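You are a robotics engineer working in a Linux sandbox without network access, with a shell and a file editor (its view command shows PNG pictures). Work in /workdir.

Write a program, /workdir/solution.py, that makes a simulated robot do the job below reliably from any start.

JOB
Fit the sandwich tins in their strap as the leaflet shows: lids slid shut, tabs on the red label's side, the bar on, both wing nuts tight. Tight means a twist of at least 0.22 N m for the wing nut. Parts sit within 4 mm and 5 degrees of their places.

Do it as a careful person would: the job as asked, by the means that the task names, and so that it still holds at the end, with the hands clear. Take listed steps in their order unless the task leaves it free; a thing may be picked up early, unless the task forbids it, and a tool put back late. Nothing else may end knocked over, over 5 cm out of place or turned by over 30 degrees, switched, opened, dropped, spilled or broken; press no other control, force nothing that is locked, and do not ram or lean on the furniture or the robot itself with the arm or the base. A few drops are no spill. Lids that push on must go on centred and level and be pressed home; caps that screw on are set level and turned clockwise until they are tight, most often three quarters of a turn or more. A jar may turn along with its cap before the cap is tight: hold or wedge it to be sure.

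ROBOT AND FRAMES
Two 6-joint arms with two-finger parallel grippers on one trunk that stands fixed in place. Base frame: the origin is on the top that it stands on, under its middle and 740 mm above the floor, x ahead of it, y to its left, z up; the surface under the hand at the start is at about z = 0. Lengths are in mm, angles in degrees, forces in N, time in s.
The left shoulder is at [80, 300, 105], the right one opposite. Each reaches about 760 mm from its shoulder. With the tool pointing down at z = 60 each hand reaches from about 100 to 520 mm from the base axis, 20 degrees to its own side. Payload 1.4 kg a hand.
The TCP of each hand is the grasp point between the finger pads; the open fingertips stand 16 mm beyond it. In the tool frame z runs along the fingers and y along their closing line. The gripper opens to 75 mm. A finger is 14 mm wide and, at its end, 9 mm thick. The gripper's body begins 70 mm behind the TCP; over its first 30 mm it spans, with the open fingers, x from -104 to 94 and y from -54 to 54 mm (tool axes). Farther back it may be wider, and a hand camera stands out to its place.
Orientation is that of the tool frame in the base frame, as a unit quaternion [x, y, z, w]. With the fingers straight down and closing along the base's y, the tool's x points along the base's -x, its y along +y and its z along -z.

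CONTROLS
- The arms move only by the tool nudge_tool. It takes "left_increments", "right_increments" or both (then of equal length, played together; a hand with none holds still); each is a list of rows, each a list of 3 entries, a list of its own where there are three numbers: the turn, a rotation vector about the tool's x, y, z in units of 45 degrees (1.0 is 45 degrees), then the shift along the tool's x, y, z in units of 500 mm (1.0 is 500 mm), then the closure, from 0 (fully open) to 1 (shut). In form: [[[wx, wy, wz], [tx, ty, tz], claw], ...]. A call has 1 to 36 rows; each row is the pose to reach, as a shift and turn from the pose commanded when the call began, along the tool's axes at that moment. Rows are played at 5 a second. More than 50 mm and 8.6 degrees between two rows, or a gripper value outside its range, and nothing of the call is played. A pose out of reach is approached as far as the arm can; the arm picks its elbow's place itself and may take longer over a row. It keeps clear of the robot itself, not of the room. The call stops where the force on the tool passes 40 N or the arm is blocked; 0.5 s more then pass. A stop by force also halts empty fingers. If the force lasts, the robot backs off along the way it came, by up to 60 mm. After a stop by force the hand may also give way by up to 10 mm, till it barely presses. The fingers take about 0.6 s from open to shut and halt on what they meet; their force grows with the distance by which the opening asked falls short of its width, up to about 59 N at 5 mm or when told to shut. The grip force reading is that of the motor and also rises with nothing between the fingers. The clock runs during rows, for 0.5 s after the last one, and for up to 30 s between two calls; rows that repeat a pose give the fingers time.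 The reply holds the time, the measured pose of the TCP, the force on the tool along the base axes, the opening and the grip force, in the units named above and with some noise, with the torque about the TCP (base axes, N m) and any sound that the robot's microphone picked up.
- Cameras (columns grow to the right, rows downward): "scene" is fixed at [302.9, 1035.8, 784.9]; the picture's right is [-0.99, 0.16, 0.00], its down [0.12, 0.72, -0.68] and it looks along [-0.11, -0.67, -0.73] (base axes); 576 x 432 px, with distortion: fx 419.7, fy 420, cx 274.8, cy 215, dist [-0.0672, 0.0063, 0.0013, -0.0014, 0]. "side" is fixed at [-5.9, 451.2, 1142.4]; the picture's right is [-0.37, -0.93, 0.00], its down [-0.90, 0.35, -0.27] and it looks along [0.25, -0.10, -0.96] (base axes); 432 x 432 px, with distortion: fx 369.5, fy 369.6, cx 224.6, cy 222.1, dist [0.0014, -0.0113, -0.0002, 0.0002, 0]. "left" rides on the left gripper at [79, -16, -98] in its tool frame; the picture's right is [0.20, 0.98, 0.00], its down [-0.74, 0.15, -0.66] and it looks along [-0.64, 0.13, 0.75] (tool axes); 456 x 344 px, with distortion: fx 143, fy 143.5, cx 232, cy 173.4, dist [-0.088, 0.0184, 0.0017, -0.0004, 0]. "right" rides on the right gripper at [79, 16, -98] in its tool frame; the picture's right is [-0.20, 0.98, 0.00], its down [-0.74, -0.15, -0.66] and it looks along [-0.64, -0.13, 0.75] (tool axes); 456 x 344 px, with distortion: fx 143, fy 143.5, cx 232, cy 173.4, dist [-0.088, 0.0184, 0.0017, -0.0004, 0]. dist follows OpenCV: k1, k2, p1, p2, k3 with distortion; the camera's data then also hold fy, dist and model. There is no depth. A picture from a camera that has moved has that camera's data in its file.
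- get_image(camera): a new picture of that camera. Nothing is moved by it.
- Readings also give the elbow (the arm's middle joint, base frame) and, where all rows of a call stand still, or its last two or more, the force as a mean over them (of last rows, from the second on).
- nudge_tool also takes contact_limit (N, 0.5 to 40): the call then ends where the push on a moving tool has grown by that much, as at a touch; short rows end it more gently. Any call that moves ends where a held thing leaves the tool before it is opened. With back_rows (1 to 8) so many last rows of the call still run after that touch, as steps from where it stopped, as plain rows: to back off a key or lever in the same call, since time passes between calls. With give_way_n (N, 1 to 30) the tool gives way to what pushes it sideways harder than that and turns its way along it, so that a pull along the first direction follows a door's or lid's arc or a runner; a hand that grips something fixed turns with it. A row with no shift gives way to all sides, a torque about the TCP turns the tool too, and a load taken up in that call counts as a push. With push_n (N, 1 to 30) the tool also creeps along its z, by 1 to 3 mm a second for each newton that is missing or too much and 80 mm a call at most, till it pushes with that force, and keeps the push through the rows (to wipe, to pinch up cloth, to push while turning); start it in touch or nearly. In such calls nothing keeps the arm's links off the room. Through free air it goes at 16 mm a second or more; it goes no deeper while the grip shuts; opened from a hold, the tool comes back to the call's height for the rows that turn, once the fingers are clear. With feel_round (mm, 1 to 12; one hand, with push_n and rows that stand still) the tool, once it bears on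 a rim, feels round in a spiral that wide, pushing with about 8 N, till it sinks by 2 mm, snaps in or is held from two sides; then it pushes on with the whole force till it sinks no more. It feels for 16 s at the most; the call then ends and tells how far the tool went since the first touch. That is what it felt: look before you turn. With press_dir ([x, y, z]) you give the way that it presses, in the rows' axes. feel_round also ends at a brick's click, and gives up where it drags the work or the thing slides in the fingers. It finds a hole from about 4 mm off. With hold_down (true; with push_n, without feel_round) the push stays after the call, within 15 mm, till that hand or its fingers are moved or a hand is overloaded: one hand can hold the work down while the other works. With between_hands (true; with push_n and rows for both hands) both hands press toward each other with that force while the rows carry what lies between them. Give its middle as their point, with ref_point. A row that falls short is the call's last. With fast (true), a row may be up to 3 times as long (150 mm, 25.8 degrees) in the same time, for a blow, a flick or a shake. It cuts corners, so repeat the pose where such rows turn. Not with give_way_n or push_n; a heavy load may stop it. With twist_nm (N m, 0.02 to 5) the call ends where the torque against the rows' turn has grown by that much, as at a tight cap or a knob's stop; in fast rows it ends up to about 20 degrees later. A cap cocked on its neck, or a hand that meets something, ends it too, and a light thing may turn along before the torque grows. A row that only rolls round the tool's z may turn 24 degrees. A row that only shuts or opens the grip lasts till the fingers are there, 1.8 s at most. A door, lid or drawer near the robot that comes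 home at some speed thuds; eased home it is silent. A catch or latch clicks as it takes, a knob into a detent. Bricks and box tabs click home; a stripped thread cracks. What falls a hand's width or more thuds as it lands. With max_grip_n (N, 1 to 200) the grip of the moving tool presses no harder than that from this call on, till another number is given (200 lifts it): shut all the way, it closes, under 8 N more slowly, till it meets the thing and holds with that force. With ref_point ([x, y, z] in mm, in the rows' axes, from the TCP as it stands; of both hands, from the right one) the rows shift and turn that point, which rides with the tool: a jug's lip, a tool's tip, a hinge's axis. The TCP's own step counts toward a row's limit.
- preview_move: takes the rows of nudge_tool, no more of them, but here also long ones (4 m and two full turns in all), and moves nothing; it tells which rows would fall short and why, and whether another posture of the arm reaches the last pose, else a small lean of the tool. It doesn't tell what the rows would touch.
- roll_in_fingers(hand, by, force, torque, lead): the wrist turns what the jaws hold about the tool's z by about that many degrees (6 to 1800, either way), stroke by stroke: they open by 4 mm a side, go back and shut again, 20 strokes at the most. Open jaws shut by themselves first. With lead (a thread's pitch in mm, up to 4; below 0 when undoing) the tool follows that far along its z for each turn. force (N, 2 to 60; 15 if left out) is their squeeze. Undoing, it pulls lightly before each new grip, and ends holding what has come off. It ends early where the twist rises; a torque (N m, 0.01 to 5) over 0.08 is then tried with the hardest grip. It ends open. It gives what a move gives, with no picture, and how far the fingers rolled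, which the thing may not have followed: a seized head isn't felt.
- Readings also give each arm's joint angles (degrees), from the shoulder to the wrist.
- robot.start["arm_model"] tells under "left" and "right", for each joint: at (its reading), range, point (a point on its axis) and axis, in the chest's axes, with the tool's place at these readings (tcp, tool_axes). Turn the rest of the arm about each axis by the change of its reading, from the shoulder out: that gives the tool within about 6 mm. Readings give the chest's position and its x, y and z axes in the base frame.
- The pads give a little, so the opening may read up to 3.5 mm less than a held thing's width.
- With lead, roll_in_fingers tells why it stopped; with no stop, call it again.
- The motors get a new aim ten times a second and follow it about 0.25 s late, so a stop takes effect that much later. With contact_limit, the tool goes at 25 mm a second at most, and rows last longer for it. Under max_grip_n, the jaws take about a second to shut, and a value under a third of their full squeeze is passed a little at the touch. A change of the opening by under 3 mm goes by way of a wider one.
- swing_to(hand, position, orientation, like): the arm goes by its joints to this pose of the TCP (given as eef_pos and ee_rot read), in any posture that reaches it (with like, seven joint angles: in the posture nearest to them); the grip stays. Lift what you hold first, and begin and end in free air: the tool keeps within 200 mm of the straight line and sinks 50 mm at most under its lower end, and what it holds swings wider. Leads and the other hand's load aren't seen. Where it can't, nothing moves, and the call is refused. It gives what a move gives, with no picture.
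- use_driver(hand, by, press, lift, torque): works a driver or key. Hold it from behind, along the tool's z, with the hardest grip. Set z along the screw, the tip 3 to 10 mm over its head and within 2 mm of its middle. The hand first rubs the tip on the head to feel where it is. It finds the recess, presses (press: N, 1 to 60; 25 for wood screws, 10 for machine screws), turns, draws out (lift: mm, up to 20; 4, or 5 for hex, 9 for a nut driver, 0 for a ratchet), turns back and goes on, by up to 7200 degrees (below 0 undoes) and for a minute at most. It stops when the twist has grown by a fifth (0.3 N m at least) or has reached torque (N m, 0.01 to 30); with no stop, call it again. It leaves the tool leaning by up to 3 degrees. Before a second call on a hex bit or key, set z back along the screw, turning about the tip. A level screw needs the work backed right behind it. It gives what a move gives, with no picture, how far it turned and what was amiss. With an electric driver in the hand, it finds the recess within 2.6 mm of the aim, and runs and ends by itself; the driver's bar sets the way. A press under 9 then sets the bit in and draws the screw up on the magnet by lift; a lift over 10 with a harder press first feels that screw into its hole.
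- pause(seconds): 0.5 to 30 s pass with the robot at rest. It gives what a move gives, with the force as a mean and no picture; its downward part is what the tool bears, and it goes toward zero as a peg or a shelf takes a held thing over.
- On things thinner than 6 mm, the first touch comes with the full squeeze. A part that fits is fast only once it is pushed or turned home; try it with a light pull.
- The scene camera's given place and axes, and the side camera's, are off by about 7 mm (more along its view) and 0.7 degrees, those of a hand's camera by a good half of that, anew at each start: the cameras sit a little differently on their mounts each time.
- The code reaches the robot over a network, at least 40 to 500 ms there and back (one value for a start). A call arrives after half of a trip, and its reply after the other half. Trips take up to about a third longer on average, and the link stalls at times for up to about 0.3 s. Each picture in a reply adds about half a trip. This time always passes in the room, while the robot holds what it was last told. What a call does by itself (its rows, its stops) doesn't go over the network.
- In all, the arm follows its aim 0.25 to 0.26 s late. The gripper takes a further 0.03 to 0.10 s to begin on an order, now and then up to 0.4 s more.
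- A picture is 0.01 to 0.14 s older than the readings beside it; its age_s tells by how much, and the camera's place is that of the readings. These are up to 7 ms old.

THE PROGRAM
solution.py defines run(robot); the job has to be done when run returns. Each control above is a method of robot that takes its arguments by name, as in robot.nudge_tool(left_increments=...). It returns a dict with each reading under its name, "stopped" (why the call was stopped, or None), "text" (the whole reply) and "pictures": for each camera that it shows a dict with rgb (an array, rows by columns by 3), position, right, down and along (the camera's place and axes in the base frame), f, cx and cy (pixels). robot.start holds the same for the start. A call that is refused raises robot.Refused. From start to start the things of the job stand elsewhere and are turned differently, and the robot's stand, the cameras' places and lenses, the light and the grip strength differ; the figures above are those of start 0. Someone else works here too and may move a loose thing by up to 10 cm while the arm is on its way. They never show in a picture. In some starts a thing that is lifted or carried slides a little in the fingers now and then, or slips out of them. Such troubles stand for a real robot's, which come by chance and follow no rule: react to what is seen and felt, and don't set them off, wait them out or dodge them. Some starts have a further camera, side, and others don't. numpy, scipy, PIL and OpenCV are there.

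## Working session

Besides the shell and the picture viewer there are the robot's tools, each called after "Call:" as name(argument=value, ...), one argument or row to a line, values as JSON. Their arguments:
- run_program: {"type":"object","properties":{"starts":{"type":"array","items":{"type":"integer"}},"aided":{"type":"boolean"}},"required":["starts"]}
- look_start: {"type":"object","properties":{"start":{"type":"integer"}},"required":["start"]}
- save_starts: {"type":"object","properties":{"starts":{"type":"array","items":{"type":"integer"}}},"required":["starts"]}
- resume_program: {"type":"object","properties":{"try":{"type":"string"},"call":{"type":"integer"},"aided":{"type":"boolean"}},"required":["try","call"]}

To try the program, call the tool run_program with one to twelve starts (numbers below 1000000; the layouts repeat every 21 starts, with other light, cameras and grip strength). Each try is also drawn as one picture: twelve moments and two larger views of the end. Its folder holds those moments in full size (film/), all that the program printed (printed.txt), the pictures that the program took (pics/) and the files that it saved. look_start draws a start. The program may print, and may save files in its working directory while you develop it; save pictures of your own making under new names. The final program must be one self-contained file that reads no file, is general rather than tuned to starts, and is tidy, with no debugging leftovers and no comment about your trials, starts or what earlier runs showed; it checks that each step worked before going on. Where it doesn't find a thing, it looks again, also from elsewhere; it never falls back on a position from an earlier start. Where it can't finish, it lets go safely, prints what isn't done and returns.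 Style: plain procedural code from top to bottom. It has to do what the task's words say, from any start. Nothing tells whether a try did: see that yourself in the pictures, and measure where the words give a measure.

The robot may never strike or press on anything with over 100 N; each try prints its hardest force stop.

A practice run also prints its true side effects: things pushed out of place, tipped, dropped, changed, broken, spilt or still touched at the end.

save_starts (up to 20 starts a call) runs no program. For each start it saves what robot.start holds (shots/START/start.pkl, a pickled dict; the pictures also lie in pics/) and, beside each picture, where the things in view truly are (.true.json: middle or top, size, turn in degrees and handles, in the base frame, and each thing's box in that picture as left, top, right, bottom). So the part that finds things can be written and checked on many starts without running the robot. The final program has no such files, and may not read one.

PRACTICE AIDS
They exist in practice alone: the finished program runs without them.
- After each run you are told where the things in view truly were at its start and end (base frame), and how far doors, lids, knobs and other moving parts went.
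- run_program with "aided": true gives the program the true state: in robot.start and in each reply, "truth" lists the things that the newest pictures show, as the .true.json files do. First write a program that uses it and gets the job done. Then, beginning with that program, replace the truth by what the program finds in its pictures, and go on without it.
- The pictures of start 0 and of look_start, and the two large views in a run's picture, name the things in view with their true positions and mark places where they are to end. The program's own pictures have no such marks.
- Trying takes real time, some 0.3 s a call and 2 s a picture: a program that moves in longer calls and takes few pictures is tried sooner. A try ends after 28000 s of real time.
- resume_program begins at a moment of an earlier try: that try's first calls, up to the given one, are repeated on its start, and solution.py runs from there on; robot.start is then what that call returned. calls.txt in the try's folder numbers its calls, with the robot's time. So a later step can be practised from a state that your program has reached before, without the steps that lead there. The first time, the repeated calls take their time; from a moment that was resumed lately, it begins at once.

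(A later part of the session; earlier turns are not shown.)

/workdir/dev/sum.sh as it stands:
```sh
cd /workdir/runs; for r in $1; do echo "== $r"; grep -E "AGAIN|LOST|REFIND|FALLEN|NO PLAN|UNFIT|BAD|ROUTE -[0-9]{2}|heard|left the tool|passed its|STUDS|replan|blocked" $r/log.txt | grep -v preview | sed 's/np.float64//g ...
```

Call:
run_program(
  starts=[142,143,144,145,146,147,148,149,150,151,152,153],
)

```text
start 142: the program ran to its end; ended at 1158 s after 631 calls; force stops 0; side effects: none; picture: runs/038_start142/film.png
truly, at the start (base frame, mm): tin strap middle [315.0, 262.0, 39.0], turned -86.0 degrees; sandwich tin middle [196.0, 535.0, 24.0], turned -97.0 degrees; sliding lid middle [223.0, 0.0, 13.0], turned -78.0 degrees; sandwich tin middle [214.0, 647.0, 24.0], turned -121.0 degrees; sliding lid middle [163.0, -107.0, 13.0], turned -105.0 degrees; sandwich tin middle [423.0, 514.0, 24.0], turned -85.0 degrees; sliding lid middle [379.0, 3.0, 13.0], turned -75.0 degrees; sandwich tin middle [526.0, 617.0, 24.0], turned -51.0 degrees; sliding lid middle [360.0, -138.0, 13.0], turned -112.0 degrees; locking bar middle [440.0, 275.0, 18.0], turned -99.0 degrees; wing nut middle [181.0, 437.0, 11.0], turned -87.0 degrees; wing nut middle [140.0, 103.0, 11.0], turned -37.0 degrees; bar rest middle [440.0, 275.0, 7.0], turned -99.0 degrees; tin strap leaflet middle [618.0, 310.0, 133.0], turned -92.0 degrees
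truly, at the end (base frame, mm): tin strap middle [314.0, 262.0, 39.0], turned -86.0 degrees; sandwich tin middle [323.0, 140.0, 27.0], turned 94.0 degrees; sliding lid middle [322.0, 140.0, 58.0], turned -86.0 degrees; sandwich tin middle [318.0, 221.0, 27.0], turned 94.0 degrees; sliding lid middle [317.0, 221.0, 58.0], turned -86.0 degrees; sandwich tin middle [312.0, 302.0, 27.0], turned -86.0 degrees; sliding lid middle [311.0, 301.0, 58.0], turned -86.0 degrees; sandwich tin middle [306.0, 384.0, 27.0], turned -86.0 degrees; sliding lid middle [306.0, 383.0, 58.0], turned -86.0 degrees; locking bar middle [315.0, 262.0, 57.0], turned -86.0 degrees; wing nut middle [302.0, 441.0, 72.0], turned -96.0 degrees; wing nut middle [327.0, 82.0, 72.0], turned -172.0 degrees; bar rest middle [440.0, 275.0, 7.0], turned -99.0 degrees; tin strap leaflet middle [618.0, 310.0, 133.0], turned -92.0 degrees

start 143: the program ran to its end; ended at 1136 s after 673 calls; force stops 0; side effects: none; picture: runs/038_start143/film.png
truly, at the start (base frame, mm): tin strap middle [307.0, 272.0, 39.0], turned -94.0 degrees; sandwich tin middle [245.0, 546.0, 24.0], turned -98.0 degrees; sliding lid middle [214.0, 4.0, 13.0], turned -101.0 degrees; sandwich tin middle [268.0, 656.0, 24.0], turned -106.0 degrees; sliding lid middle [237.0, -129.0, 13.0], turned -79.0 degrees; sandwich tin middle [369.0, 529.0, 24.0], turned -90.0 degrees; sliding lid middle [458.0, -6.0, 13.0], turned -84.0 degrees; sandwich tin middle [536.0, 624.0, 24.0], turned -113.0 degrees; sliding lid middle [484.0, -104.0, 13.0], turned -92.0 degrees; locking bar middle [422.0, 250.0, 18.0], turned -89.0 degrees; wing nut middle [160.0, 492.0, 11.0], turned -104.0 degrees; wing nut middle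 [87.0, 137.0, 11.0], turned -58.0 degrees; bar rest middle [422.0, 250.0, 7.0], turned -89.0 degrees; tin strap leaflet middle [581.0, 292.0, 133.0], turned -88.0 degrees
truly, at the end (base frame, mm): tin strap middle [307.0, 272.0, 39.0], turned -94.0 degrees; sandwich tin middle [298.0, 149.0, 27.0], turned -95.0 degrees; sliding lid middle [297.0, 149.0, 58.0], turned -94.0 degrees; sandwich tin middle [310.0, 312.0, 27.0], turned 86.0 degrees; sliding lid middle [304.0, 232.0, 58.0], turned -94.0 degrees; sandwich tin middle [304.0, 232.0, 27.0], turned -94.0 degrees; sliding lid middle [310.0, 311.0, 58.0], turned -94.0 degrees; sandwich tin middle [317.0, 394.0, 27.0], turned -94.0 degrees; sliding lid middle [316.0, 394.0, 58.0], turned -94.0 degrees; locking bar middle [307.0, 273.0, 57.0], turned -94.0 degrees; wing nut middle [321.0, 451.0, 72.0], turned -95.0 degrees; wing nut middle [293.0, 92.0, 72.0], turned -165.0 degrees; bar rest middle [422.0, 250.0, 7.0], turned -89.0 degrees; tin strap leaflet middle [581.0, 292.0, 133.0], turned -88.0 degrees

start 144: the program ran to its end; ended at 1461 s after 707 calls; force stops 0; side effects: none; picture: runs/038_start144/film.png
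truly, at the start (base frame, mm): tin strap middle [328.0, 287.0, 39.0], turned -93.0 degrees; sandwich tin middle [198.0, 541.0, 24.0], turned -76.0 degrees; sliding lid middle [259.0, 8.0, 13.0], turned -96.0 degrees; sandwich tin middle [260.0, 654.0, 24.0], turned -98.0 degrees; sliding lid middle [211.0, -125.0, 13.0], turned -50.0 degrees; sandwich tin middle [390.0, 548.0, 24.0], turned -103.0 degrees; sliding lid middle [471.0, -7.0, 13.0], turned -85.0 degrees; sandwich tin middle [522.0, 578.0, 24.0], turned -51.0 degrees; sliding lid middle [456.0, -104.0, 13.0], turned -78.0 degrees; locking bar middle [439.0, 255.0, 18.0], turned -90.0 degrees; wing nut middle [185.0, 404.0, 11.0], turned -99.0 degrees; wing nut middle [106.0, 182.0, 11.0], turned -98.0 degrees; bar rest middle [439.0, 255.0, 7.0], turned -90.0 degrees; tin strap leaflet middle [602.0, 271.0, 133.0], turned -86.0 degrees
truly, at the end (base frame, mm): tin strap middle [328.0, 287.0, 39.0], turned -94.0 degrees; sandwich tin middle [321.0, 163.0, 27.0], turned -94.0 degrees; sliding lid middle [320.0, 163.0, 58.0], turned -94.0 degrees; sandwich tin middle [326.0, 245.0, 27.0], turned 86.0 degrees; sliding lid middle [325.0, 246.0, 58.0], turned -94.0 degrees; sandwich tin middle [332.0, 329.0, 27.0], turned -94.0 degrees; sliding lid middle [331.0, 329.0, 58.0], turned -94.0 degrees; sandwich tin middle [337.0, 409.0, 27.0], turned -94.0 degrees; sliding lid middle [336.0, 409.0, 58.0], turned -94.0 degrees; locking bar middle [329.0, 288.0, 57.0], turned -94.0 degrees; wing nut middle [340.0, 466.0, 72.0], turned -95.0 degrees; wing nut middle [316.0, 107.0, 72.0], turned -163.0 degrees; bar rest middle [439.0, 255.0, 7.0], turned -90.0 degrees; tin strap leaflet middle [602.0, 271.0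, 133.0], turned -86.0 degrees

start 145: the program crashed; ended at 906 s after 591 calls; force stops 0; side effects: none; picture: runs/038_start145/film.png
truly, at the start (base frame, mm): tin strap middle [293.0, 263.0, 39.0], turned -91.0 degrees; sandwich tin middle [212.0, 542.0, 24.0], turned -88.0 degrees; sliding lid middle [233.0, 1.0, 13.0], turned -102.0 degrees; sandwich tin middle [218.0, 675.0, 24.0], turned -116.0 degrees; sliding lid middle [212.0, -135.0, 13.0], turned -88.0 degrees; sandwich tin middle [344.0, 534.0, 24.0], turned -69.0 degrees; sliding lid middle [475.0, 8.0, 13.0], turned -92.0 degrees; sandwich tin middle [384.0, 649.0, 24.0], turned -59.0 degrees; sliding lid middle [494.0, -105.0, 13.0], turned -93.0 degrees; locking bar middle [404.0, 270.0, 18.0], turned -93.0 degrees; wing nut middle [173.0, 453.0, 11.0], turned -120.0 degrees; wing nut middle [146.0, 209.0, 11.0], turned -65.0 degrees; bar rest middle [404.0, 270.0, 7.0], turned -93.0 degrees; tin strap leaflet middle [581.0, 297.0, 133.0], turned -92.0 degrees
truly, at the end (base frame, mm): tin strap middle [240.0, 424.0, 39.0], turned -87.0 degrees; sandwich tin middle [261.0, 300.0, 47.0], turned -123.0 degrees; sliding lid middle [243.0, 333.0, 53.0], turned -119.0 degrees; sandwich tin middle [238.0, 464.0, 27.0], turned 93.0 degrees; sliding lid middle [241.0, 385.0, 58.0], turned -87.0 degrees; sandwich tin middle [243.0, 384.0, 27.0], turned -87.0 degrees; sliding lid middle [224.0, 464.0, 58.0], turned -87.0 degrees; sandwich tin middle [232.0, 546.0, 27.0], turned -87.0 degrees; sliding lid middle [217.0, 545.0, 58.0], turned -87.0 degrees; locking bar middle [178.0, 89.0, 4.0], turned 89.0 degrees; wing nut middle [173.0, 453.0, 11.0], turned -120.0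 degrees; wing nut middle [146.0, 209.0, 11.0], turned -65.0 degrees; bar rest middle [404.0, 270.0, 7.0], turned -93.0 degrees
Stopped: could not find: strap. Not fitted: bar, nut, nut.
Traceback (most recent call last):
  File "solution.py", line 1962, in run
    try: job(robot)
         ~~~^^^^^^^
  File "solution.py", line 1930, in run
    withdraw()
    ~~~~~~~~^^
  File "solution.py", line 1906, in withdraw
    put_aside(thing)
    ~~~~~~~~~^^^^^^^
  File "solution.py", line 1529, in put_aside
    set_down(thing, min(spots, key=lambda spot: awkwardness([tool_for(thing, spot)], S["hold"]["opening"], boxes)
    ~~~~~~~~^^^^^^^^^^^^^^^^^^^^^^^^^^^^^^^^^^^^^^^^^^^^^^^^^^^^^^^^^^^^^^^^^^^^^^^^^^^^^^^^^^^^^^^^^^^^^^^^^^^^^
  File "solution.py", line 1521, in set_down
    if not fell_on_studs(thing):
           ~~~~~~~~~~~~~^^^^^^^
  File "solution.py", line 1372, in fell_on_studs
    was, memory = inverse(place_of(S["strap"])) @ place_of(thing), remember()
                          ~~~~~~~~^^^^^^^^^^^^
  File "solution.py", line 345, in place_of
    return place_of(thing["parent"]) @ thing["pose"]
           ~~~~~~~~~~~~~~~~~~~~~~~~~~^~~~~~~~~~~~~~~
ValueError: matmul: Input operand 1 does not have enough dimensions (has 0, gufunc core with signature (n?,k),(k,m?)->(n?,m?) requires 1)

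start 146: the program ran to its end; ended at 1112 s after 687 calls; force stops 0; side effects: none; picture: runs/038_start146/film.png
truly, at the start (base frame, mm): tin strap middle [291.0, 279.0, 39.0], turned -91.0 degrees; sandwich tin middle [260.0, 537.0, 24.0], turned -76.0 degrees; sliding lid middle [213.0, 5.0, 13.0], turned -90.0 degrees; sandwich tin middle [242.0, 658.0, 24.0], turned -88.0 degrees; sliding lid middle [222.0, -122.0, 13.0], turned -120.0 degrees; sandwich tin middle [426.0, 542.0, 24.0], turned -90.0 degrees; sliding lid middle [390.0, 21.0, 13.0], turned -109.0 degrees; sandwich tin middle [389.0, 661.0, 24.0], turned -60.0 degrees; sliding lid middle [416.0, -120.0, 13.0], turned -78.0 degrees; locking bar middle [403.0, 275.0, 18.0], turned -97.0 degrees; wing nut middle [182.0, 353.0, 11.0], turned -133.0 degrees; wing nut middle [126.0, 101.0, 11.0], turned -66.0 degrees; bar rest middle [403.0, 275.0, 7.0], turned -97.0 degrees; tin strap leaflet middle [611.0, 356.0, 133.0], turned -85.0 degrees
truly, at the end (base frame, mm): tin strap middle [289.0, 279.0, 39.0], turned -90.0 degrees; sandwich tin middle [290.0, 157.0, 27.0], turned -90.0 degrees; sliding lid middle [289.0, 158.0, 58.0], turned -90.0 degrees; sandwich tin middle [290.0, 239.0, 27.0], turned -90.0 degrees; sliding lid middle [289.0, 319.0, 58.0], turned -90.0 degrees; sandwich tin middle [290.0, 319.0, 27.0], turned -90.0 degrees; sliding lid middle [289.0, 239.0, 58.0], turned -90.0 degrees; sandwich tin middle [290.0, 401.0, 27.0], turned -90.0 degrees; sliding lid middle [289.0, 401.0, 58.0], turned -90.0 degrees; locking bar middle [290.0, 280.0, 57.0], turned -90.0 degrees; wing nut middle [290.0, 459.0, 72.0], turned -85.0 degrees; bar rest middle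 [403.0, 275.0, 7.0], turned -97.0 degrees; tin strap leaflet middle [611.0, 356.0, 133.0], turned -85.0 degrees

start 147: the program ran to its end; ended at 1297 s after 668 calls; force stops 0; side effects: none; picture: runs/038_start147/film.png
truly, at the start (base frame, mm): tin strap middle [315.0, 256.0, 39.0], turned -84.0 degrees; sandwich tin middle [217.0, 550.0, 24.0], turned -91.0 degrees; sliding lid middle [263.0, 6.0, 13.0], turned -95.0 degrees; sandwich tin middle [259.0, 664.0, 24.0], turned -88.0 degrees; sliding lid middle [259.0, -138.0, 13.0], turned -100.0 degrees; sandwich tin middle [374.0, 536.0, 24.0], turned -79.0 degrees; sliding lid middle [412.0, 3.0, 13.0], turned -88.0 degrees; sandwich tin middle [428.0, 678.0, 24.0], turned -72.0 degrees; sliding lid middle [457.0, -115.0, 13.0], turned -83.0 degrees; locking bar middle [433.0, 278.0, 18.0], turned -90.0 degrees; wing nut middle [171.0, 406.0, 11.0], turned -79.0 degrees; wing nut middle [191.0, 194.0, 11.0], turned -88.0 degrees; bar rest middle [433.0, 278.0, 7.0], turned -90.0 degrees; tin strap leaflet middle [586.0, 267.0, 133.0], turned -87.0 degrees
truly, at the end (base frame, mm): tin strap middle [315.0, 257.0, 39.0], turned -83.0 degrees; sandwich tin middle [329.0, 135.0, 27.0], turned -83.0 degrees; sliding lid middle [328.0, 136.0, 58.0], turned -83.0 degrees; sandwich tin middle [311.0, 298.0, 27.0], turned -83.0 degrees; sliding lid middle [309.0, 298.0, 58.0], turned -83.0 degrees; sandwich tin middle [320.0, 215.0, 27.0], turned -84.0 degrees; sliding lid middle [319.0, 214.0, 58.0], turned -83.0 degrees; sandwich tin middle [302.0, 378.0, 27.0], turned -84.0 degrees; sliding lid middle [300.0, 377.0, 58.0], turned -84.0 degrees; locking bar middle [314.0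, 256.0, 57.0], turned -83.0 degrees; wing nut middle [294.0, 435.0, 72.0], turned -95.0 degrees; wing nut middle [335.0, 78.0, 72.0], turned -162.0 degrees; bar rest middle [433.0, 278.0, 7.0], turned -90.0 degrees; tin strap leaflet middle [586.0, 267.0, 133.0], turned -87.0 degrees

start 148: the program ran to its end; ended at 1338 s after 643 calls; force stops 0; side effects: none; picture: runs/038_start148/film.png
truly, at the start (base frame, mm): tin strap middle [312.0, 268.0, 39.0], turned -90.0 degrees; sandwich tin middle [277.0, 539.0, 24.0], turned -92.0 degrees; sliding lid middle [229.0, 12.0, 13.0], turned -89.0 degrees; sandwich tin middle [176.0, 666.0, 24.0], turned -104.0 degrees; sliding lid middle [248.0, -133.0, 13.0], turned -56.0 degrees; sandwich tin middle [440.0, 543.0, 24.0], turned -81.0 degrees; sliding lid middle [372.0, -5.0, 13.0], turned -83.0 degrees; sandwich tin middle [332.0, 682.0, 24.0], turned -94.0 degrees; sliding lid middle [416.0, -110.0, 13.0], turned -79.0 degrees; locking bar middle [440.0, 276.0, 18.0], turned -95.0 degrees; wing nut middle [125.0, 403.0, 11.0], turned -87.0 degrees; wing nut middle [161.0, 198.0, 11.0], turned -34.0 degrees; bar rest middle [440.0, 276.0, 7.0], turned -95.0 degrees; tin strap leaflet middle [605.0, 258.0, 133.0], turned -85.0 degrees
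truly, at the end (base frame, mm): tin strap middle [310.0, 268.0, 39.0], turned -90.0 degrees; sandwich tin middle [311.0, 145.0, 27.0], turned -90.0 degrees; sliding lid middle [310.0, 146.0, 58.0], turned -90.0 degrees; sandwich tin middle [311.0, 228.0, 27.0], turned 90.0 degrees; sliding lid middle [311.0, 307.0, 58.0], turned -90.0 degrees; sandwich tin middle [311.0, 308.0, 27.0], turned -90.0 degrees; sliding lid middle [310.0, 228.0, 58.0], turned -90.0 degrees; sandwich tin middle [311.0, 390.0, 27.0], turned -90.0 degrees; sliding lid middle [310.0, 389.0, 58.0], turned -90.0 degrees; locking bar middle [310.0, 268.0, 57.0], turned -90.0 degrees; wing nut middle [311.0, 448.0, 72.0], turned -95.0 degrees; wing nut middle [310.0, 88.0, 72.0], turned 16.0 degrees; bar rest middle [440.0, 276.0, 7.0], turned -95.0 degrees; tin strap leaflet middle [605.0, 258.0, 133.0], turned -85.0 degrees

start 149: the program ran to its end; ended at 1327 s after 682 calls; force stops 0; side effects: none; picture: runs/038_start149/film.png
truly, at the start (base frame, mm): tin strap middle [313.0, 270.0, 39.0], turned -90.0 degrees; sandwich tin middle [264.0, 535.0, 24.0], turned -73.0 degrees; sliding lid middle [224.0, -5.0, 13.0], turned -93.0 degrees; sandwich tin middle [160.0, 652.0, 24.0], turned -99.0 degrees; sliding lid middle [172.0, -108.0, 13.0], turned -97.0 degrees; sandwich tin middle [415.0, 523.0, 24.0], turned -91.0 degrees; sliding lid middle [381.0, 4.0, 13.0], turned -95.0 degrees; sandwich tin middle [457.0, 652.0, 24.0], turned -78.0 degrees; sliding lid middle [473.0, -100.0, 13.0], turned -120.0 degrees; locking bar middle [441.0, 275.0, 18.0], turned -95.0 degrees; wing nut middle [136.0, 343.0, 11.0], turned -89.0 degrees; wing nut middle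 [119.0, 85.0, 11.0], turned -59.0 degrees; bar rest middle [441.0, 275.0, 7.0], turned -95.0 degrees; tin strap leaflet middle [608.0, 264.0, 133.0], turned -91.0 degrees
truly, at the end (base frame, mm): tin strap middle [312.0, 270.0, 39.0], turned -90.0 degrees; sandwich tin middle [313.0, 148.0, 27.0], turned -90.0 degrees; sliding lid middle [312.0, 149.0, 58.0], turned -90.0 degrees; sandwich tin middle [313.0, 229.0, 27.0], turned 90.0 degrees; sliding lid middle [312.0, 229.0, 58.0], turned -90.0 degrees; sandwich tin middle [313.0, 310.0, 27.0], turned -90.0 degrees; sliding lid middle [312.0, 310.0, 58.0], turned -90.0 degrees; sandwich tin middle [313.0, 392.0, 27.0], turned -90.0 degrees; sliding lid middle [312.0, 392.0, 58.0], turned -90.0 degrees; locking bar middle [313.0, 270.0, 57.0], turned -90.0 degrees; wing nut middle [312.0, 450.0, 72.0], turned -94.0 degrees; wing nut middle [312.0, 90.0, 72.0], turned 20.0 degrees; bar rest middle [441.0, 275.0, 7.0], turned -95.0 degrees; tin strap leaflet middle [608.0, 264.0, 133.0], turned -91.0 degrees

start 150: the program ran to its end; ended at 1066 s after 552 calls; force stops 0; side effects: none; picture: runs/038_start150/film.png
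truly, at the start (base frame, mm): tin strap middle [317.0, 259.0, 39.0], turned -95.0 degrees; sandwich tin middle [280.0, 541.0, 24.0], turned -93.0 degrees; sliding lid middle [221.0, -7.0, 13.0], turned -96.0 degrees; sandwich tin middle [249.0, 632.0, 24.0], turned -108.0 degrees; sliding lid middle [218.0, -121.0, 13.0], turned -64.0 degrees; sandwich tin middle [484.0, 516.0, 24.0], turned -119.0 degrees; sliding lid middle [375.0, -7.0, 13.0], turned -95.0 degrees; sandwich tin middle [442.0, 647.0, 24.0], turned -112.0 degrees; sliding lid middle [352.0, -146.0, 13.0], turned -83.0 degrees; locking bar middle [430.0, 253.0, 18.0], turned -88.0 degrees; wing nut middle [212.0, 385.0, 11.0], turned -131.0 degrees; wing nut middle [90.0, 119.0, 11.0], turned -34.0 degrees; bar rest middle [430.0, 253.0, 7.0], turned -88.0 degrees; tin strap leaflet middle [576.0, 170.0, 133.0], turned -91.0 degrees
truly, at the end (base frame, mm): tin strap middle [317.0, 259.0, 39.0], turned -95.0 degrees; sandwich tin middle [308.0, 136.0, 27.0], turned -95.0 degrees; sliding lid middle [307.0, 136.0, 58.0], turned -95.0 degrees; sandwich tin middle [315.0, 218.0, 27.0], turned 85.0 degrees; sliding lid middle [321.0, 301.0, 58.0], turned -95.0 degrees; sandwich tin middle [322.0, 301.0, 27.0], turned -95.0 degrees; sliding lid middle [314.0, 218.0, 58.0], turned -95.0 degrees; sandwich tin middle [328.0, 381.0, 27.0], turned 85.0 degrees; sliding lid middle [327.0, 381.0, 58.0], turned -95.0 degrees; locking bar middle [318.0, 259.0, 57.0], turned -95.0 degrees; wing nut middle [333.0, 439.0, 72.0], turned 85.0 degrees; wing nut middle [302.0, 80.0, 72.0], turned 8.0 degrees; bar rest middle [430.0, 253.0, 7.0], turned -88.0 degrees; tin strap leaflet middle [576.0, 170.0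, 133.0], turned -91.0 degrees

start 151: the program ran to its end; ended at 1049 s after 565 calls; force stops 0; side effects: none; picture: runs/038_start151/film.png
truly, at the start (base frame, mm): tin strap middle [319.0, 258.0, 39.0], turned -95.0 degrees; sandwich tin middle [270.0, 542.0, 24.0], turned -69.0 degrees; sliding lid middle [232.0, -4.0, 13.0], turned -90.0 degrees; sandwich tin middle [221.0, 665.0, 24.0], turned -109.0 degrees; sliding lid middle [223.0, -113.0, 13.0], turned -105.0 degrees; sandwich tin middle [409.0, 531.0, 24.0], turned -90.0 degrees; sliding lid middle [403.0, 6.0, 13.0], turned -83.0 degrees; sandwich tin middle [363.0, 643.0, 24.0], turned -106.0 degrees; sliding lid middle [354.0, -141.0, 13.0], turned -98.0 degrees; locking bar middle [433.0, 270.0, 18.0], turned -90.0 degrees; wing nut middle [158.0, 415.0, 11.0], turned -77.0 degrees; wing nut middle [145.0, 134.0, 11.0], turned -46.0 degrees; bar rest middle [433.0, 270.0, 7.0], turned -90.0 degrees; tin strap leaflet middle [600.0, 297.0, 133.0], turned -84.0 degrees
truly, at the end (base frame, mm): tin strap middle [318.0, 260.0, 39.0], turned -95.0 degrees; sandwich tin middle [309.0, 139.0, 27.0], turned -95.0 degrees; sliding lid middle [308.0, 139.0, 58.0], turned -95.0 degrees; sandwich tin middle [315.0, 219.0, 27.0], turned 85.0 degrees; sliding lid middle [315.0, 220.0, 58.0], turned -95.0 degrees; sandwich tin middle [322.0, 300.0, 27.0], turned -95.0 degrees; sliding lid middle [321.0, 300.0, 58.0], turned -95.0 degrees; sandwich tin middle [329.0, 382.0, 27.0], turned 85.0 degrees; sliding lid middle [328.0, 381.0, 58.0], turned -95.0 degrees; locking bar middle [318.0, 260.0, 57.0], turned -94.0 degrees; wing nut middle [333.0, 440.0, 72.0], turned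 -95.0 degrees; wing nut middle [303.0, 81.0, 72.0], turned 14.0 degrees; bar rest middle [433.0, 270.0, 7.0], turned -90.0 degrees; tin strap leaflet middle [600.0, 297.0, 133.0], turned -84.0 degrees

start 152: the program ran to its end; ended at 1210 s after 771 calls; force stops 0; side effects: none; picture: runs/038_start152/film.png
truly, at the start (base frame, mm): tin strap middle [306.0, 274.0, 39.0], turned -87.0 degrees; sandwich tin middle [222.0, 545.0, 24.0], turned -92.0 degrees; sliding lid middle [267.0, 2.0, 13.0], turned -102.0 degrees; sandwich tin middle [146.0, 650.0, 24.0], turned -78.0 degrees; sliding lid middle [268.0, -146.0, 13.0], turned -59.0 degrees; sandwich tin middle [384.0, 530.0, 24.0], turned -92.0 degrees; sliding lid middle [413.0, 10.0, 13.0], turned -91.0 degrees; sandwich tin middle [458.0, 665.0, 24.0], turned -85.0 degrees; sliding lid middle [464.0, -119.0, 13.0], turned -99.0 degrees; locking bar middle [432.0, 292.0, 18.0], turned -87.0 degrees; wing nut middle [112.0, 401.0, 11.0], turned -79.0 degrees; wing nut middle [183.0, 148.0, 11.0], turned -43.0 degrees; bar rest middle [432.0, 292.0, 7.0], turned -87.0 degrees; tin strap leaflet middle [601.0, 288.0, 133.0], turned -83.0 degrees
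truly, at the end (base frame, mm): tin strap middle [305.0, 274.0, 39.0], turned -86.0 degrees; sandwich tin middle [314.0, 152.0, 27.0], turned -86.0 degrees; sliding lid middle [313.0, 151.0, 58.0], turned -86.0 degrees; sandwich tin middle [309.0, 233.0, 27.0], turned -86.0 degrees; sliding lid middle [302.0, 314.0, 58.0], turned -86.0 degrees; sandwich tin middle [304.0, 314.0, 27.0], turned -86.0 degrees; sliding lid middle [307.0, 233.0, 58.0], turned -86.0 degrees; sandwich tin middle [299.0, 397.0, 27.0], turned -86.0 degrees; sliding lid middle [298.0, 397.0, 58.0], turned -86.0 degrees; locking bar middle [306.0, 275.0, 57.0], turned -86.0 degrees; wing nut middle [294.0, 454.0, 72.0], turned -92.0 degrees; wing nut middle [317.0, 95.0, 72.0], turned -159.0 degrees; bar rest middle [432.0, 292.0, 7.0], turned -87.0 degrees; tin strap leaflet middle [601.0, 288.0, 133.0], turned -83.0 degrees

start 153: the program ran to its end; ended at 91 s after 48 calls; force stops 0; side effects: none; picture: runs/038_start153/film.png
truly, at the start (base frame, mm): tin strap middle [315.0, 288.0, 39.0], turned -84.0 degrees; sandwich tin middle [285.0, 545.0, 24.0], turned -92.0 degrees; sliding lid middle [189.0, -1.0, 13.0], turned -100.0 degrees; sandwich tin middle [249.0, 657.0, 24.0], turned -70.0 degrees; sliding lid middle [212.0, -123.0, 13.0], turned -82.0 degrees; sandwich tin middle [419.0, 553.0, 24.0], turned -89.0 degrees; sliding lid middle [374.0, -3.0, 13.0], turned -92.0 degrees; sandwich tin middle [384.0, 677.0, 24.0], turned -97.0 degrees; sliding lid middle [443.0, -99.0, 13.0], turned -66.0 degrees; locking bar middle [438.0, 249.0, 18.0], turned -92.0 degrees; wing nut middle [118.0, 455.0, 11.0], turned -129.0 degrees; wing nut middle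 [115.0, 157.0, 11.0], turned -50.0 degrees; bar rest middle [438.0, 249.0, 7.0], turned -92.0 degrees; tin strap leaflet middle [588.0, 339.0, 133.0], turned -92.0 degrees
truly, at the end (base frame, mm): tin strap middle [315.0, 288.0, 39.0], turned -84.0 degrees; sandwich tin middle [285.0, 545.0, 24.0], turned -92.0 degrees; sliding lid middle [189.0, -1.0, 13.0], turned -100.0 degrees; sandwich tin middle [249.0, 657.0, 24.0], turned -70.0 degrees; sliding lid middle [212.0, -123.0, 13.0], turned -82.0 degrees; sandwich tin middle [419.0, 553.0, 24.0], turned -89.0 degrees; sliding lid middle [374.0, -3.0, 13.0], turned -92.0 degrees; sandwich tin middle [384.0, 677.0, 24.0], turned -97.0 degrees; sliding lid middle [443.0, -99.0, 13.0], turned -66.0 degrees; locking bar middle [438.0, 249.0, 18.0], turned -92.0 degrees; wing nut middle [118.0, 455.0, 11.0], turned -129.0 degrees; wing nut middle [115.0, 157.0, 11.0], turned -50.0 degrees; bar rest middle [438.0, 249.0, 7.0], turned -92.0 degrees; tin strap leaflet middle [588.0, 339.0, 133.0], turned -92.0 degrees
Stopped: could not find: lid, lid, lid, lid. Not fitted: tin, tin, tin, tin, lid, lid, lid, lid, bar, nut, nut.
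```

```bash
cd /workdir/dev; bash sum.sh "038_*" 12 | sed 's/  */ /g' | grep -v "REFIND [a-z]* None" | cut -c1-100; tail -3 ../runs/038_start146/log.txt | cut -c1-150;  grep -n -A60 "gauge" ../runs/038_start145/log.txt | grep -v preview | sed 's/np.float64//g; s/array//; s/  */ /g' | cut -c1-150 | head -40
```

```text
== 038_start142
#143 AGAIN tin
#367 ! bring>carry_low 25 (left hand): the held thing left the tool
#369 LOST nut 0.1
#372 REFIND nut (([ -41.6, -9.3, 0. , -0. , -0. , -173.5]), (0.85))
#372 AGAIN nut
== 038_start143
#221 REFIND lid (([ 52.7, -17.7, 0. , 0. , 0. , 5.2]), (0.78))
#221 replan lid 55.68 5.16
== 038_start144
== 038_start145
#237 REFIND strap (([ -0.6, 156.4, 0. , 0. , -0. , -11.3]), (0.79))
#347 AGAIN bar
#349 UNFIT HOLD bar 33.2
#356 AGAIN bar
== 038_start146
#133 AGAIN tin
== 038_start147
#131 AGAIN tin
#216 AGAIN lid
#375 ! bring>carry_low 10 (left hand): the held thing left the tool
#377 LOST nut 0.2
#380 REFIND nut (([-20.9, 51.9, 0. , 0. , 0. , 177.9]), (0.74))
#380 AGAIN nut
== 038_start148
#337 replan nut 4.51 16.14
#340 replan nut 3.5 17.78
== 038_start149
#331 ! bring>carry_low 22 (left hand): the held thing left the tool
#333 LOST nut 0.1
#336 REFIND nut (([ -18.5, -65.5, 0. , -0. , -0. , -174.1]), (0.81))
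#336 AGAIN nut
#449 NO PLAN nut [ 134.7 344.9 0. -0. -0. -178.9]
#455 FALLEN nut [(0.45), (0.32), (0.32), (0.1)] [139.2 350.7 0. 0. 0. -39.3]
== 038_start150
== 038_start151
== 038_start152
#195 AGAIN lid
#245 AGAIN lid
#475 NO PLAN nut [121.2 401.5 0. 0. 0. 11.6]
#481 FALLEN nut [(0.81), (0.82), (0.32), (0.34)] [121.7 401.8 0. 0. 0. 10.8]
== 038_start153
#572   ! fit_nut>tighten_nut stopped in row 19 (left hand): the torque grew by the amount asked; the commanded pose is now the measured one
#578 wring -17.65 58.0 [ 0.  10.5 14.5 19.5 23.5 27.5 35.5]
#581 tight True 12 [  0.1 179.9  61.1  -0.    0.1   4.6] 0.73
241:#311 gauge [ 138.7 -123.9 14. 0. 0. 10. ] 0.81
242:#313 gauge [ 138.8 -123.8 14. 0. 0. 9.9] 0.82
243-#313 plan bar 342 [(26, 21.6, 0, False)]
244-#316 REFIND strap None
245-#319 REFIND strap None
246-#321 REFIND strap None
247-#323 REFIND strap None
248-#323 grip bar [ 0.1 0.7 1.1 -0.2 0.2 0.4] 0.86 [0.2, -0.4, 0.1]
249-#326 REFIND strap None
250-#326 held 21.4 [ 0. -0.3 -0.1 0.1 0.2 0.2] 0.82
251-#326 carry bar 11 10 [31, 24, 29, 67, 87, 91]
252-#328 SLIP? bar 0.77 0.84 [-0. 0.2 0.5 -0. -1.7 0.2]
253-#339 ! lower>press stopped in row
254-#340 SLIP? bar 0.39 0.84 [10.2 -0.3 -2.3 0.2 -6.2 0.2]
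255-#340 lower bar [ 0.4 9.8 18.2 -6.4 0. -0.2] 0.84 [-1.8, -1.3, -0.5]
256-#342 ! lower>press stopped in row
257-#343 SLIP? bar 0.16 0.84 [ 5.3 -0.1 -0.5 0.2 -10.2 0.2]
258-#343 lower bar [ 1.4 13.5 17.7 -6.9 0.3 0.8] 0.84 [-1.4, -1.6, -2.4]
259-#345 ! lower>press stopped in row
260-#346 SLIP? bar 0.12 0.84 [ 0.7 0.2 1.4 0.1 -9.2 0.1]
261-#346 lower bar [ 2.7 11.9 18.9 -6.3 -0.2 1. ] 0.84 [0.0, 0.5, 3.0]
262-#347 AGAIN bar
263-#347 NO LOW PATH 1.65
264-#349 UNFIT HOLD bar 33.2
265-#349 carry bar 11 10 [89, 85, 63, 20, 22, 30]
266-#351 REFIND strap None
267-#351 SLIP? bar 0.5 0.84 [-4.8 -0. 2.7 0. -2.7 -0. ]
268-#356 AGAIN bar
269:#359 gauge [ 141.3 -120.7 14. 0. 0. 9.6] 0.79
270:#361 gauge [ 140.9 -120.5 14. 0. 0. 9.8] 0.73
271-#361 plan bar 343 [(30, 21.6, 0, False)]
272-#371 grip bar [ 0.3 -0.6 -1.1 0.2 0.2 -0. ] 0.84 [-0.2, -0.5, 0.7]
273-#374 held 21.2 [ 0. -0.1 -0.4 0.1 0.1 -0. ] 0.82
274-#374 carry bar 11 10 [29, 24, 25, 64, 87, 91]
275-#377 REFIND strap None
276-#377 ROUTE -4.92 [(9.076602201283038), (-1.7678566634372817)]
277-#378 ! pictures_from>travel the left upper arm leant on something, up to 6 N
278-#380 ! look_around>pictures_from the left upper arm leant on something, up to 6 N
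279-#382 ! look_around>pictures_from the left upper arm leant on something, up to 7 N
280-#383 NO LOW PATH 14.33
```

View /workdir/runs/038_start145/film.png

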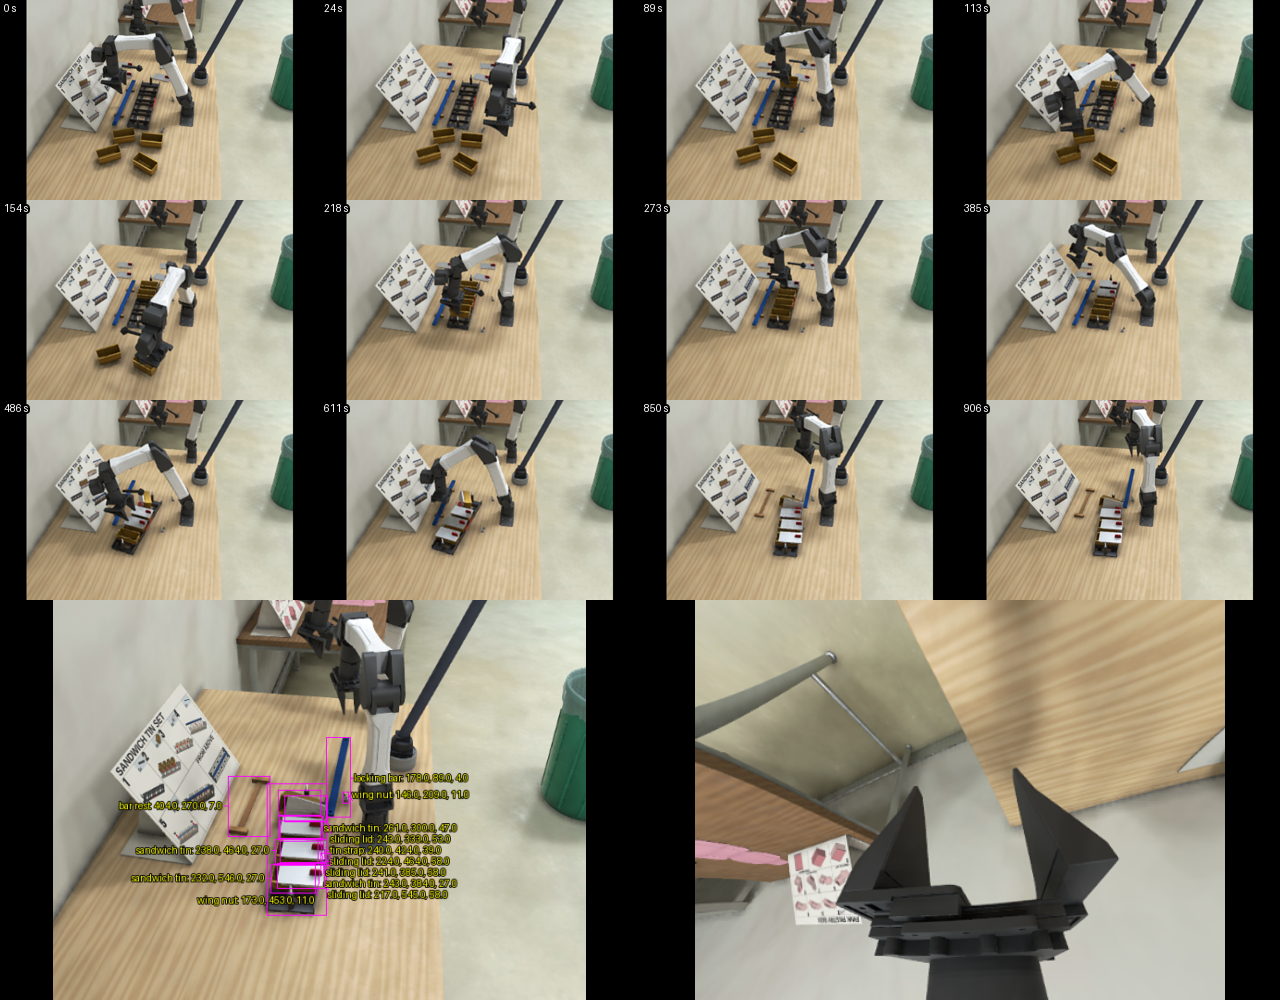

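```bash
cd /workdir; ls; wc -l src/*.py; ls dev; cat dev/build.py
```

```text
dev
pics
runs
shots
solution.py
src
src_v1
src_v2
src_v3
src_v4
src_v5
start0
view
  266 src/a_base.py
  310 src/b_see.py
  285 src/c_find.py
  172 src/d_room.py
  232 src/e_move.py
  379 src/f_handle.py
  230 src/g_steps.py
   56 src/h_run.py
 1930 total
L.sh
N.sh
bar.txt
build.py
cal.py
calls.py
cover.py
crop.py
e1.py
e2.py
e3.py
e4.py
e5.py
e6.py
e7.py
ed.py
kin.py
lay.py
lib.py
lid.txt
m1.py
m10.py
m11.py
m2.py
m3.py
m4.py
m5.py
m6.py
m7.py
m8.py
m9.py
meas.py
models0.py
mont.py
nut.txt
nutshow.py
o1.txt
o2.txt
poses.pkl
raw.py
resp.pkl
sd.pkl
show.py
strap.txt
sum.sh
t1.py
t10.py
t11.py
t12.py
t13.py
t14.py
t15.py
t16.py
t17.py
t18.py
t19.py
t2.py
t20.py
t21.py
t22.py
t23.py
t24.py
t25.py
t26.py
t27.py
t28.py
t29.py
t3.py
t30.py
t31.py
t32.py
t33.py
t34.py
t35.py
t36.py
t37.py
t38.py
t39.py
t4.py
t40.py
t41.py
t42.py
t43.py
t5.py
t6.py
t7.py
t8.py
t9.py
tin.txt
vis0.py
wrap.py
x1.py
x2.py
x3.py
x4.py
x5.py
xlib.py
y1.py
y10.py
y11.py
y12.py
y13.py
y2.py
y3.py
y4.py
y5.py
y6.py
y7.py
y8.py
y9.py
import sys,glob,pickle,base64
src=''.join(open(f).read() for f in sorted(glob.glob('/workdir/src/[a-z]_*.py')))
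src+=open('/workdir/dev/wrap.py').read()+open('/workdir/dev/'+sys.argv[1]).read()
if len(sys.argv)>2:
    C=pickle.load(open('/workdir/runs/%s/log.pkl'%sys.argv[2],'rb')); k=int(sys.argv[3])
    src=src.replace('RESUME=None','RESUME=%r'%base64.b64encode(C[k+1][3]).decode()); print(C[k][0],C[k][4],'|',C[k+1][0],C[k+1][4])
compile(src,'solution.py','exec'); open('/workdir/solution.py','w').write(src)
```

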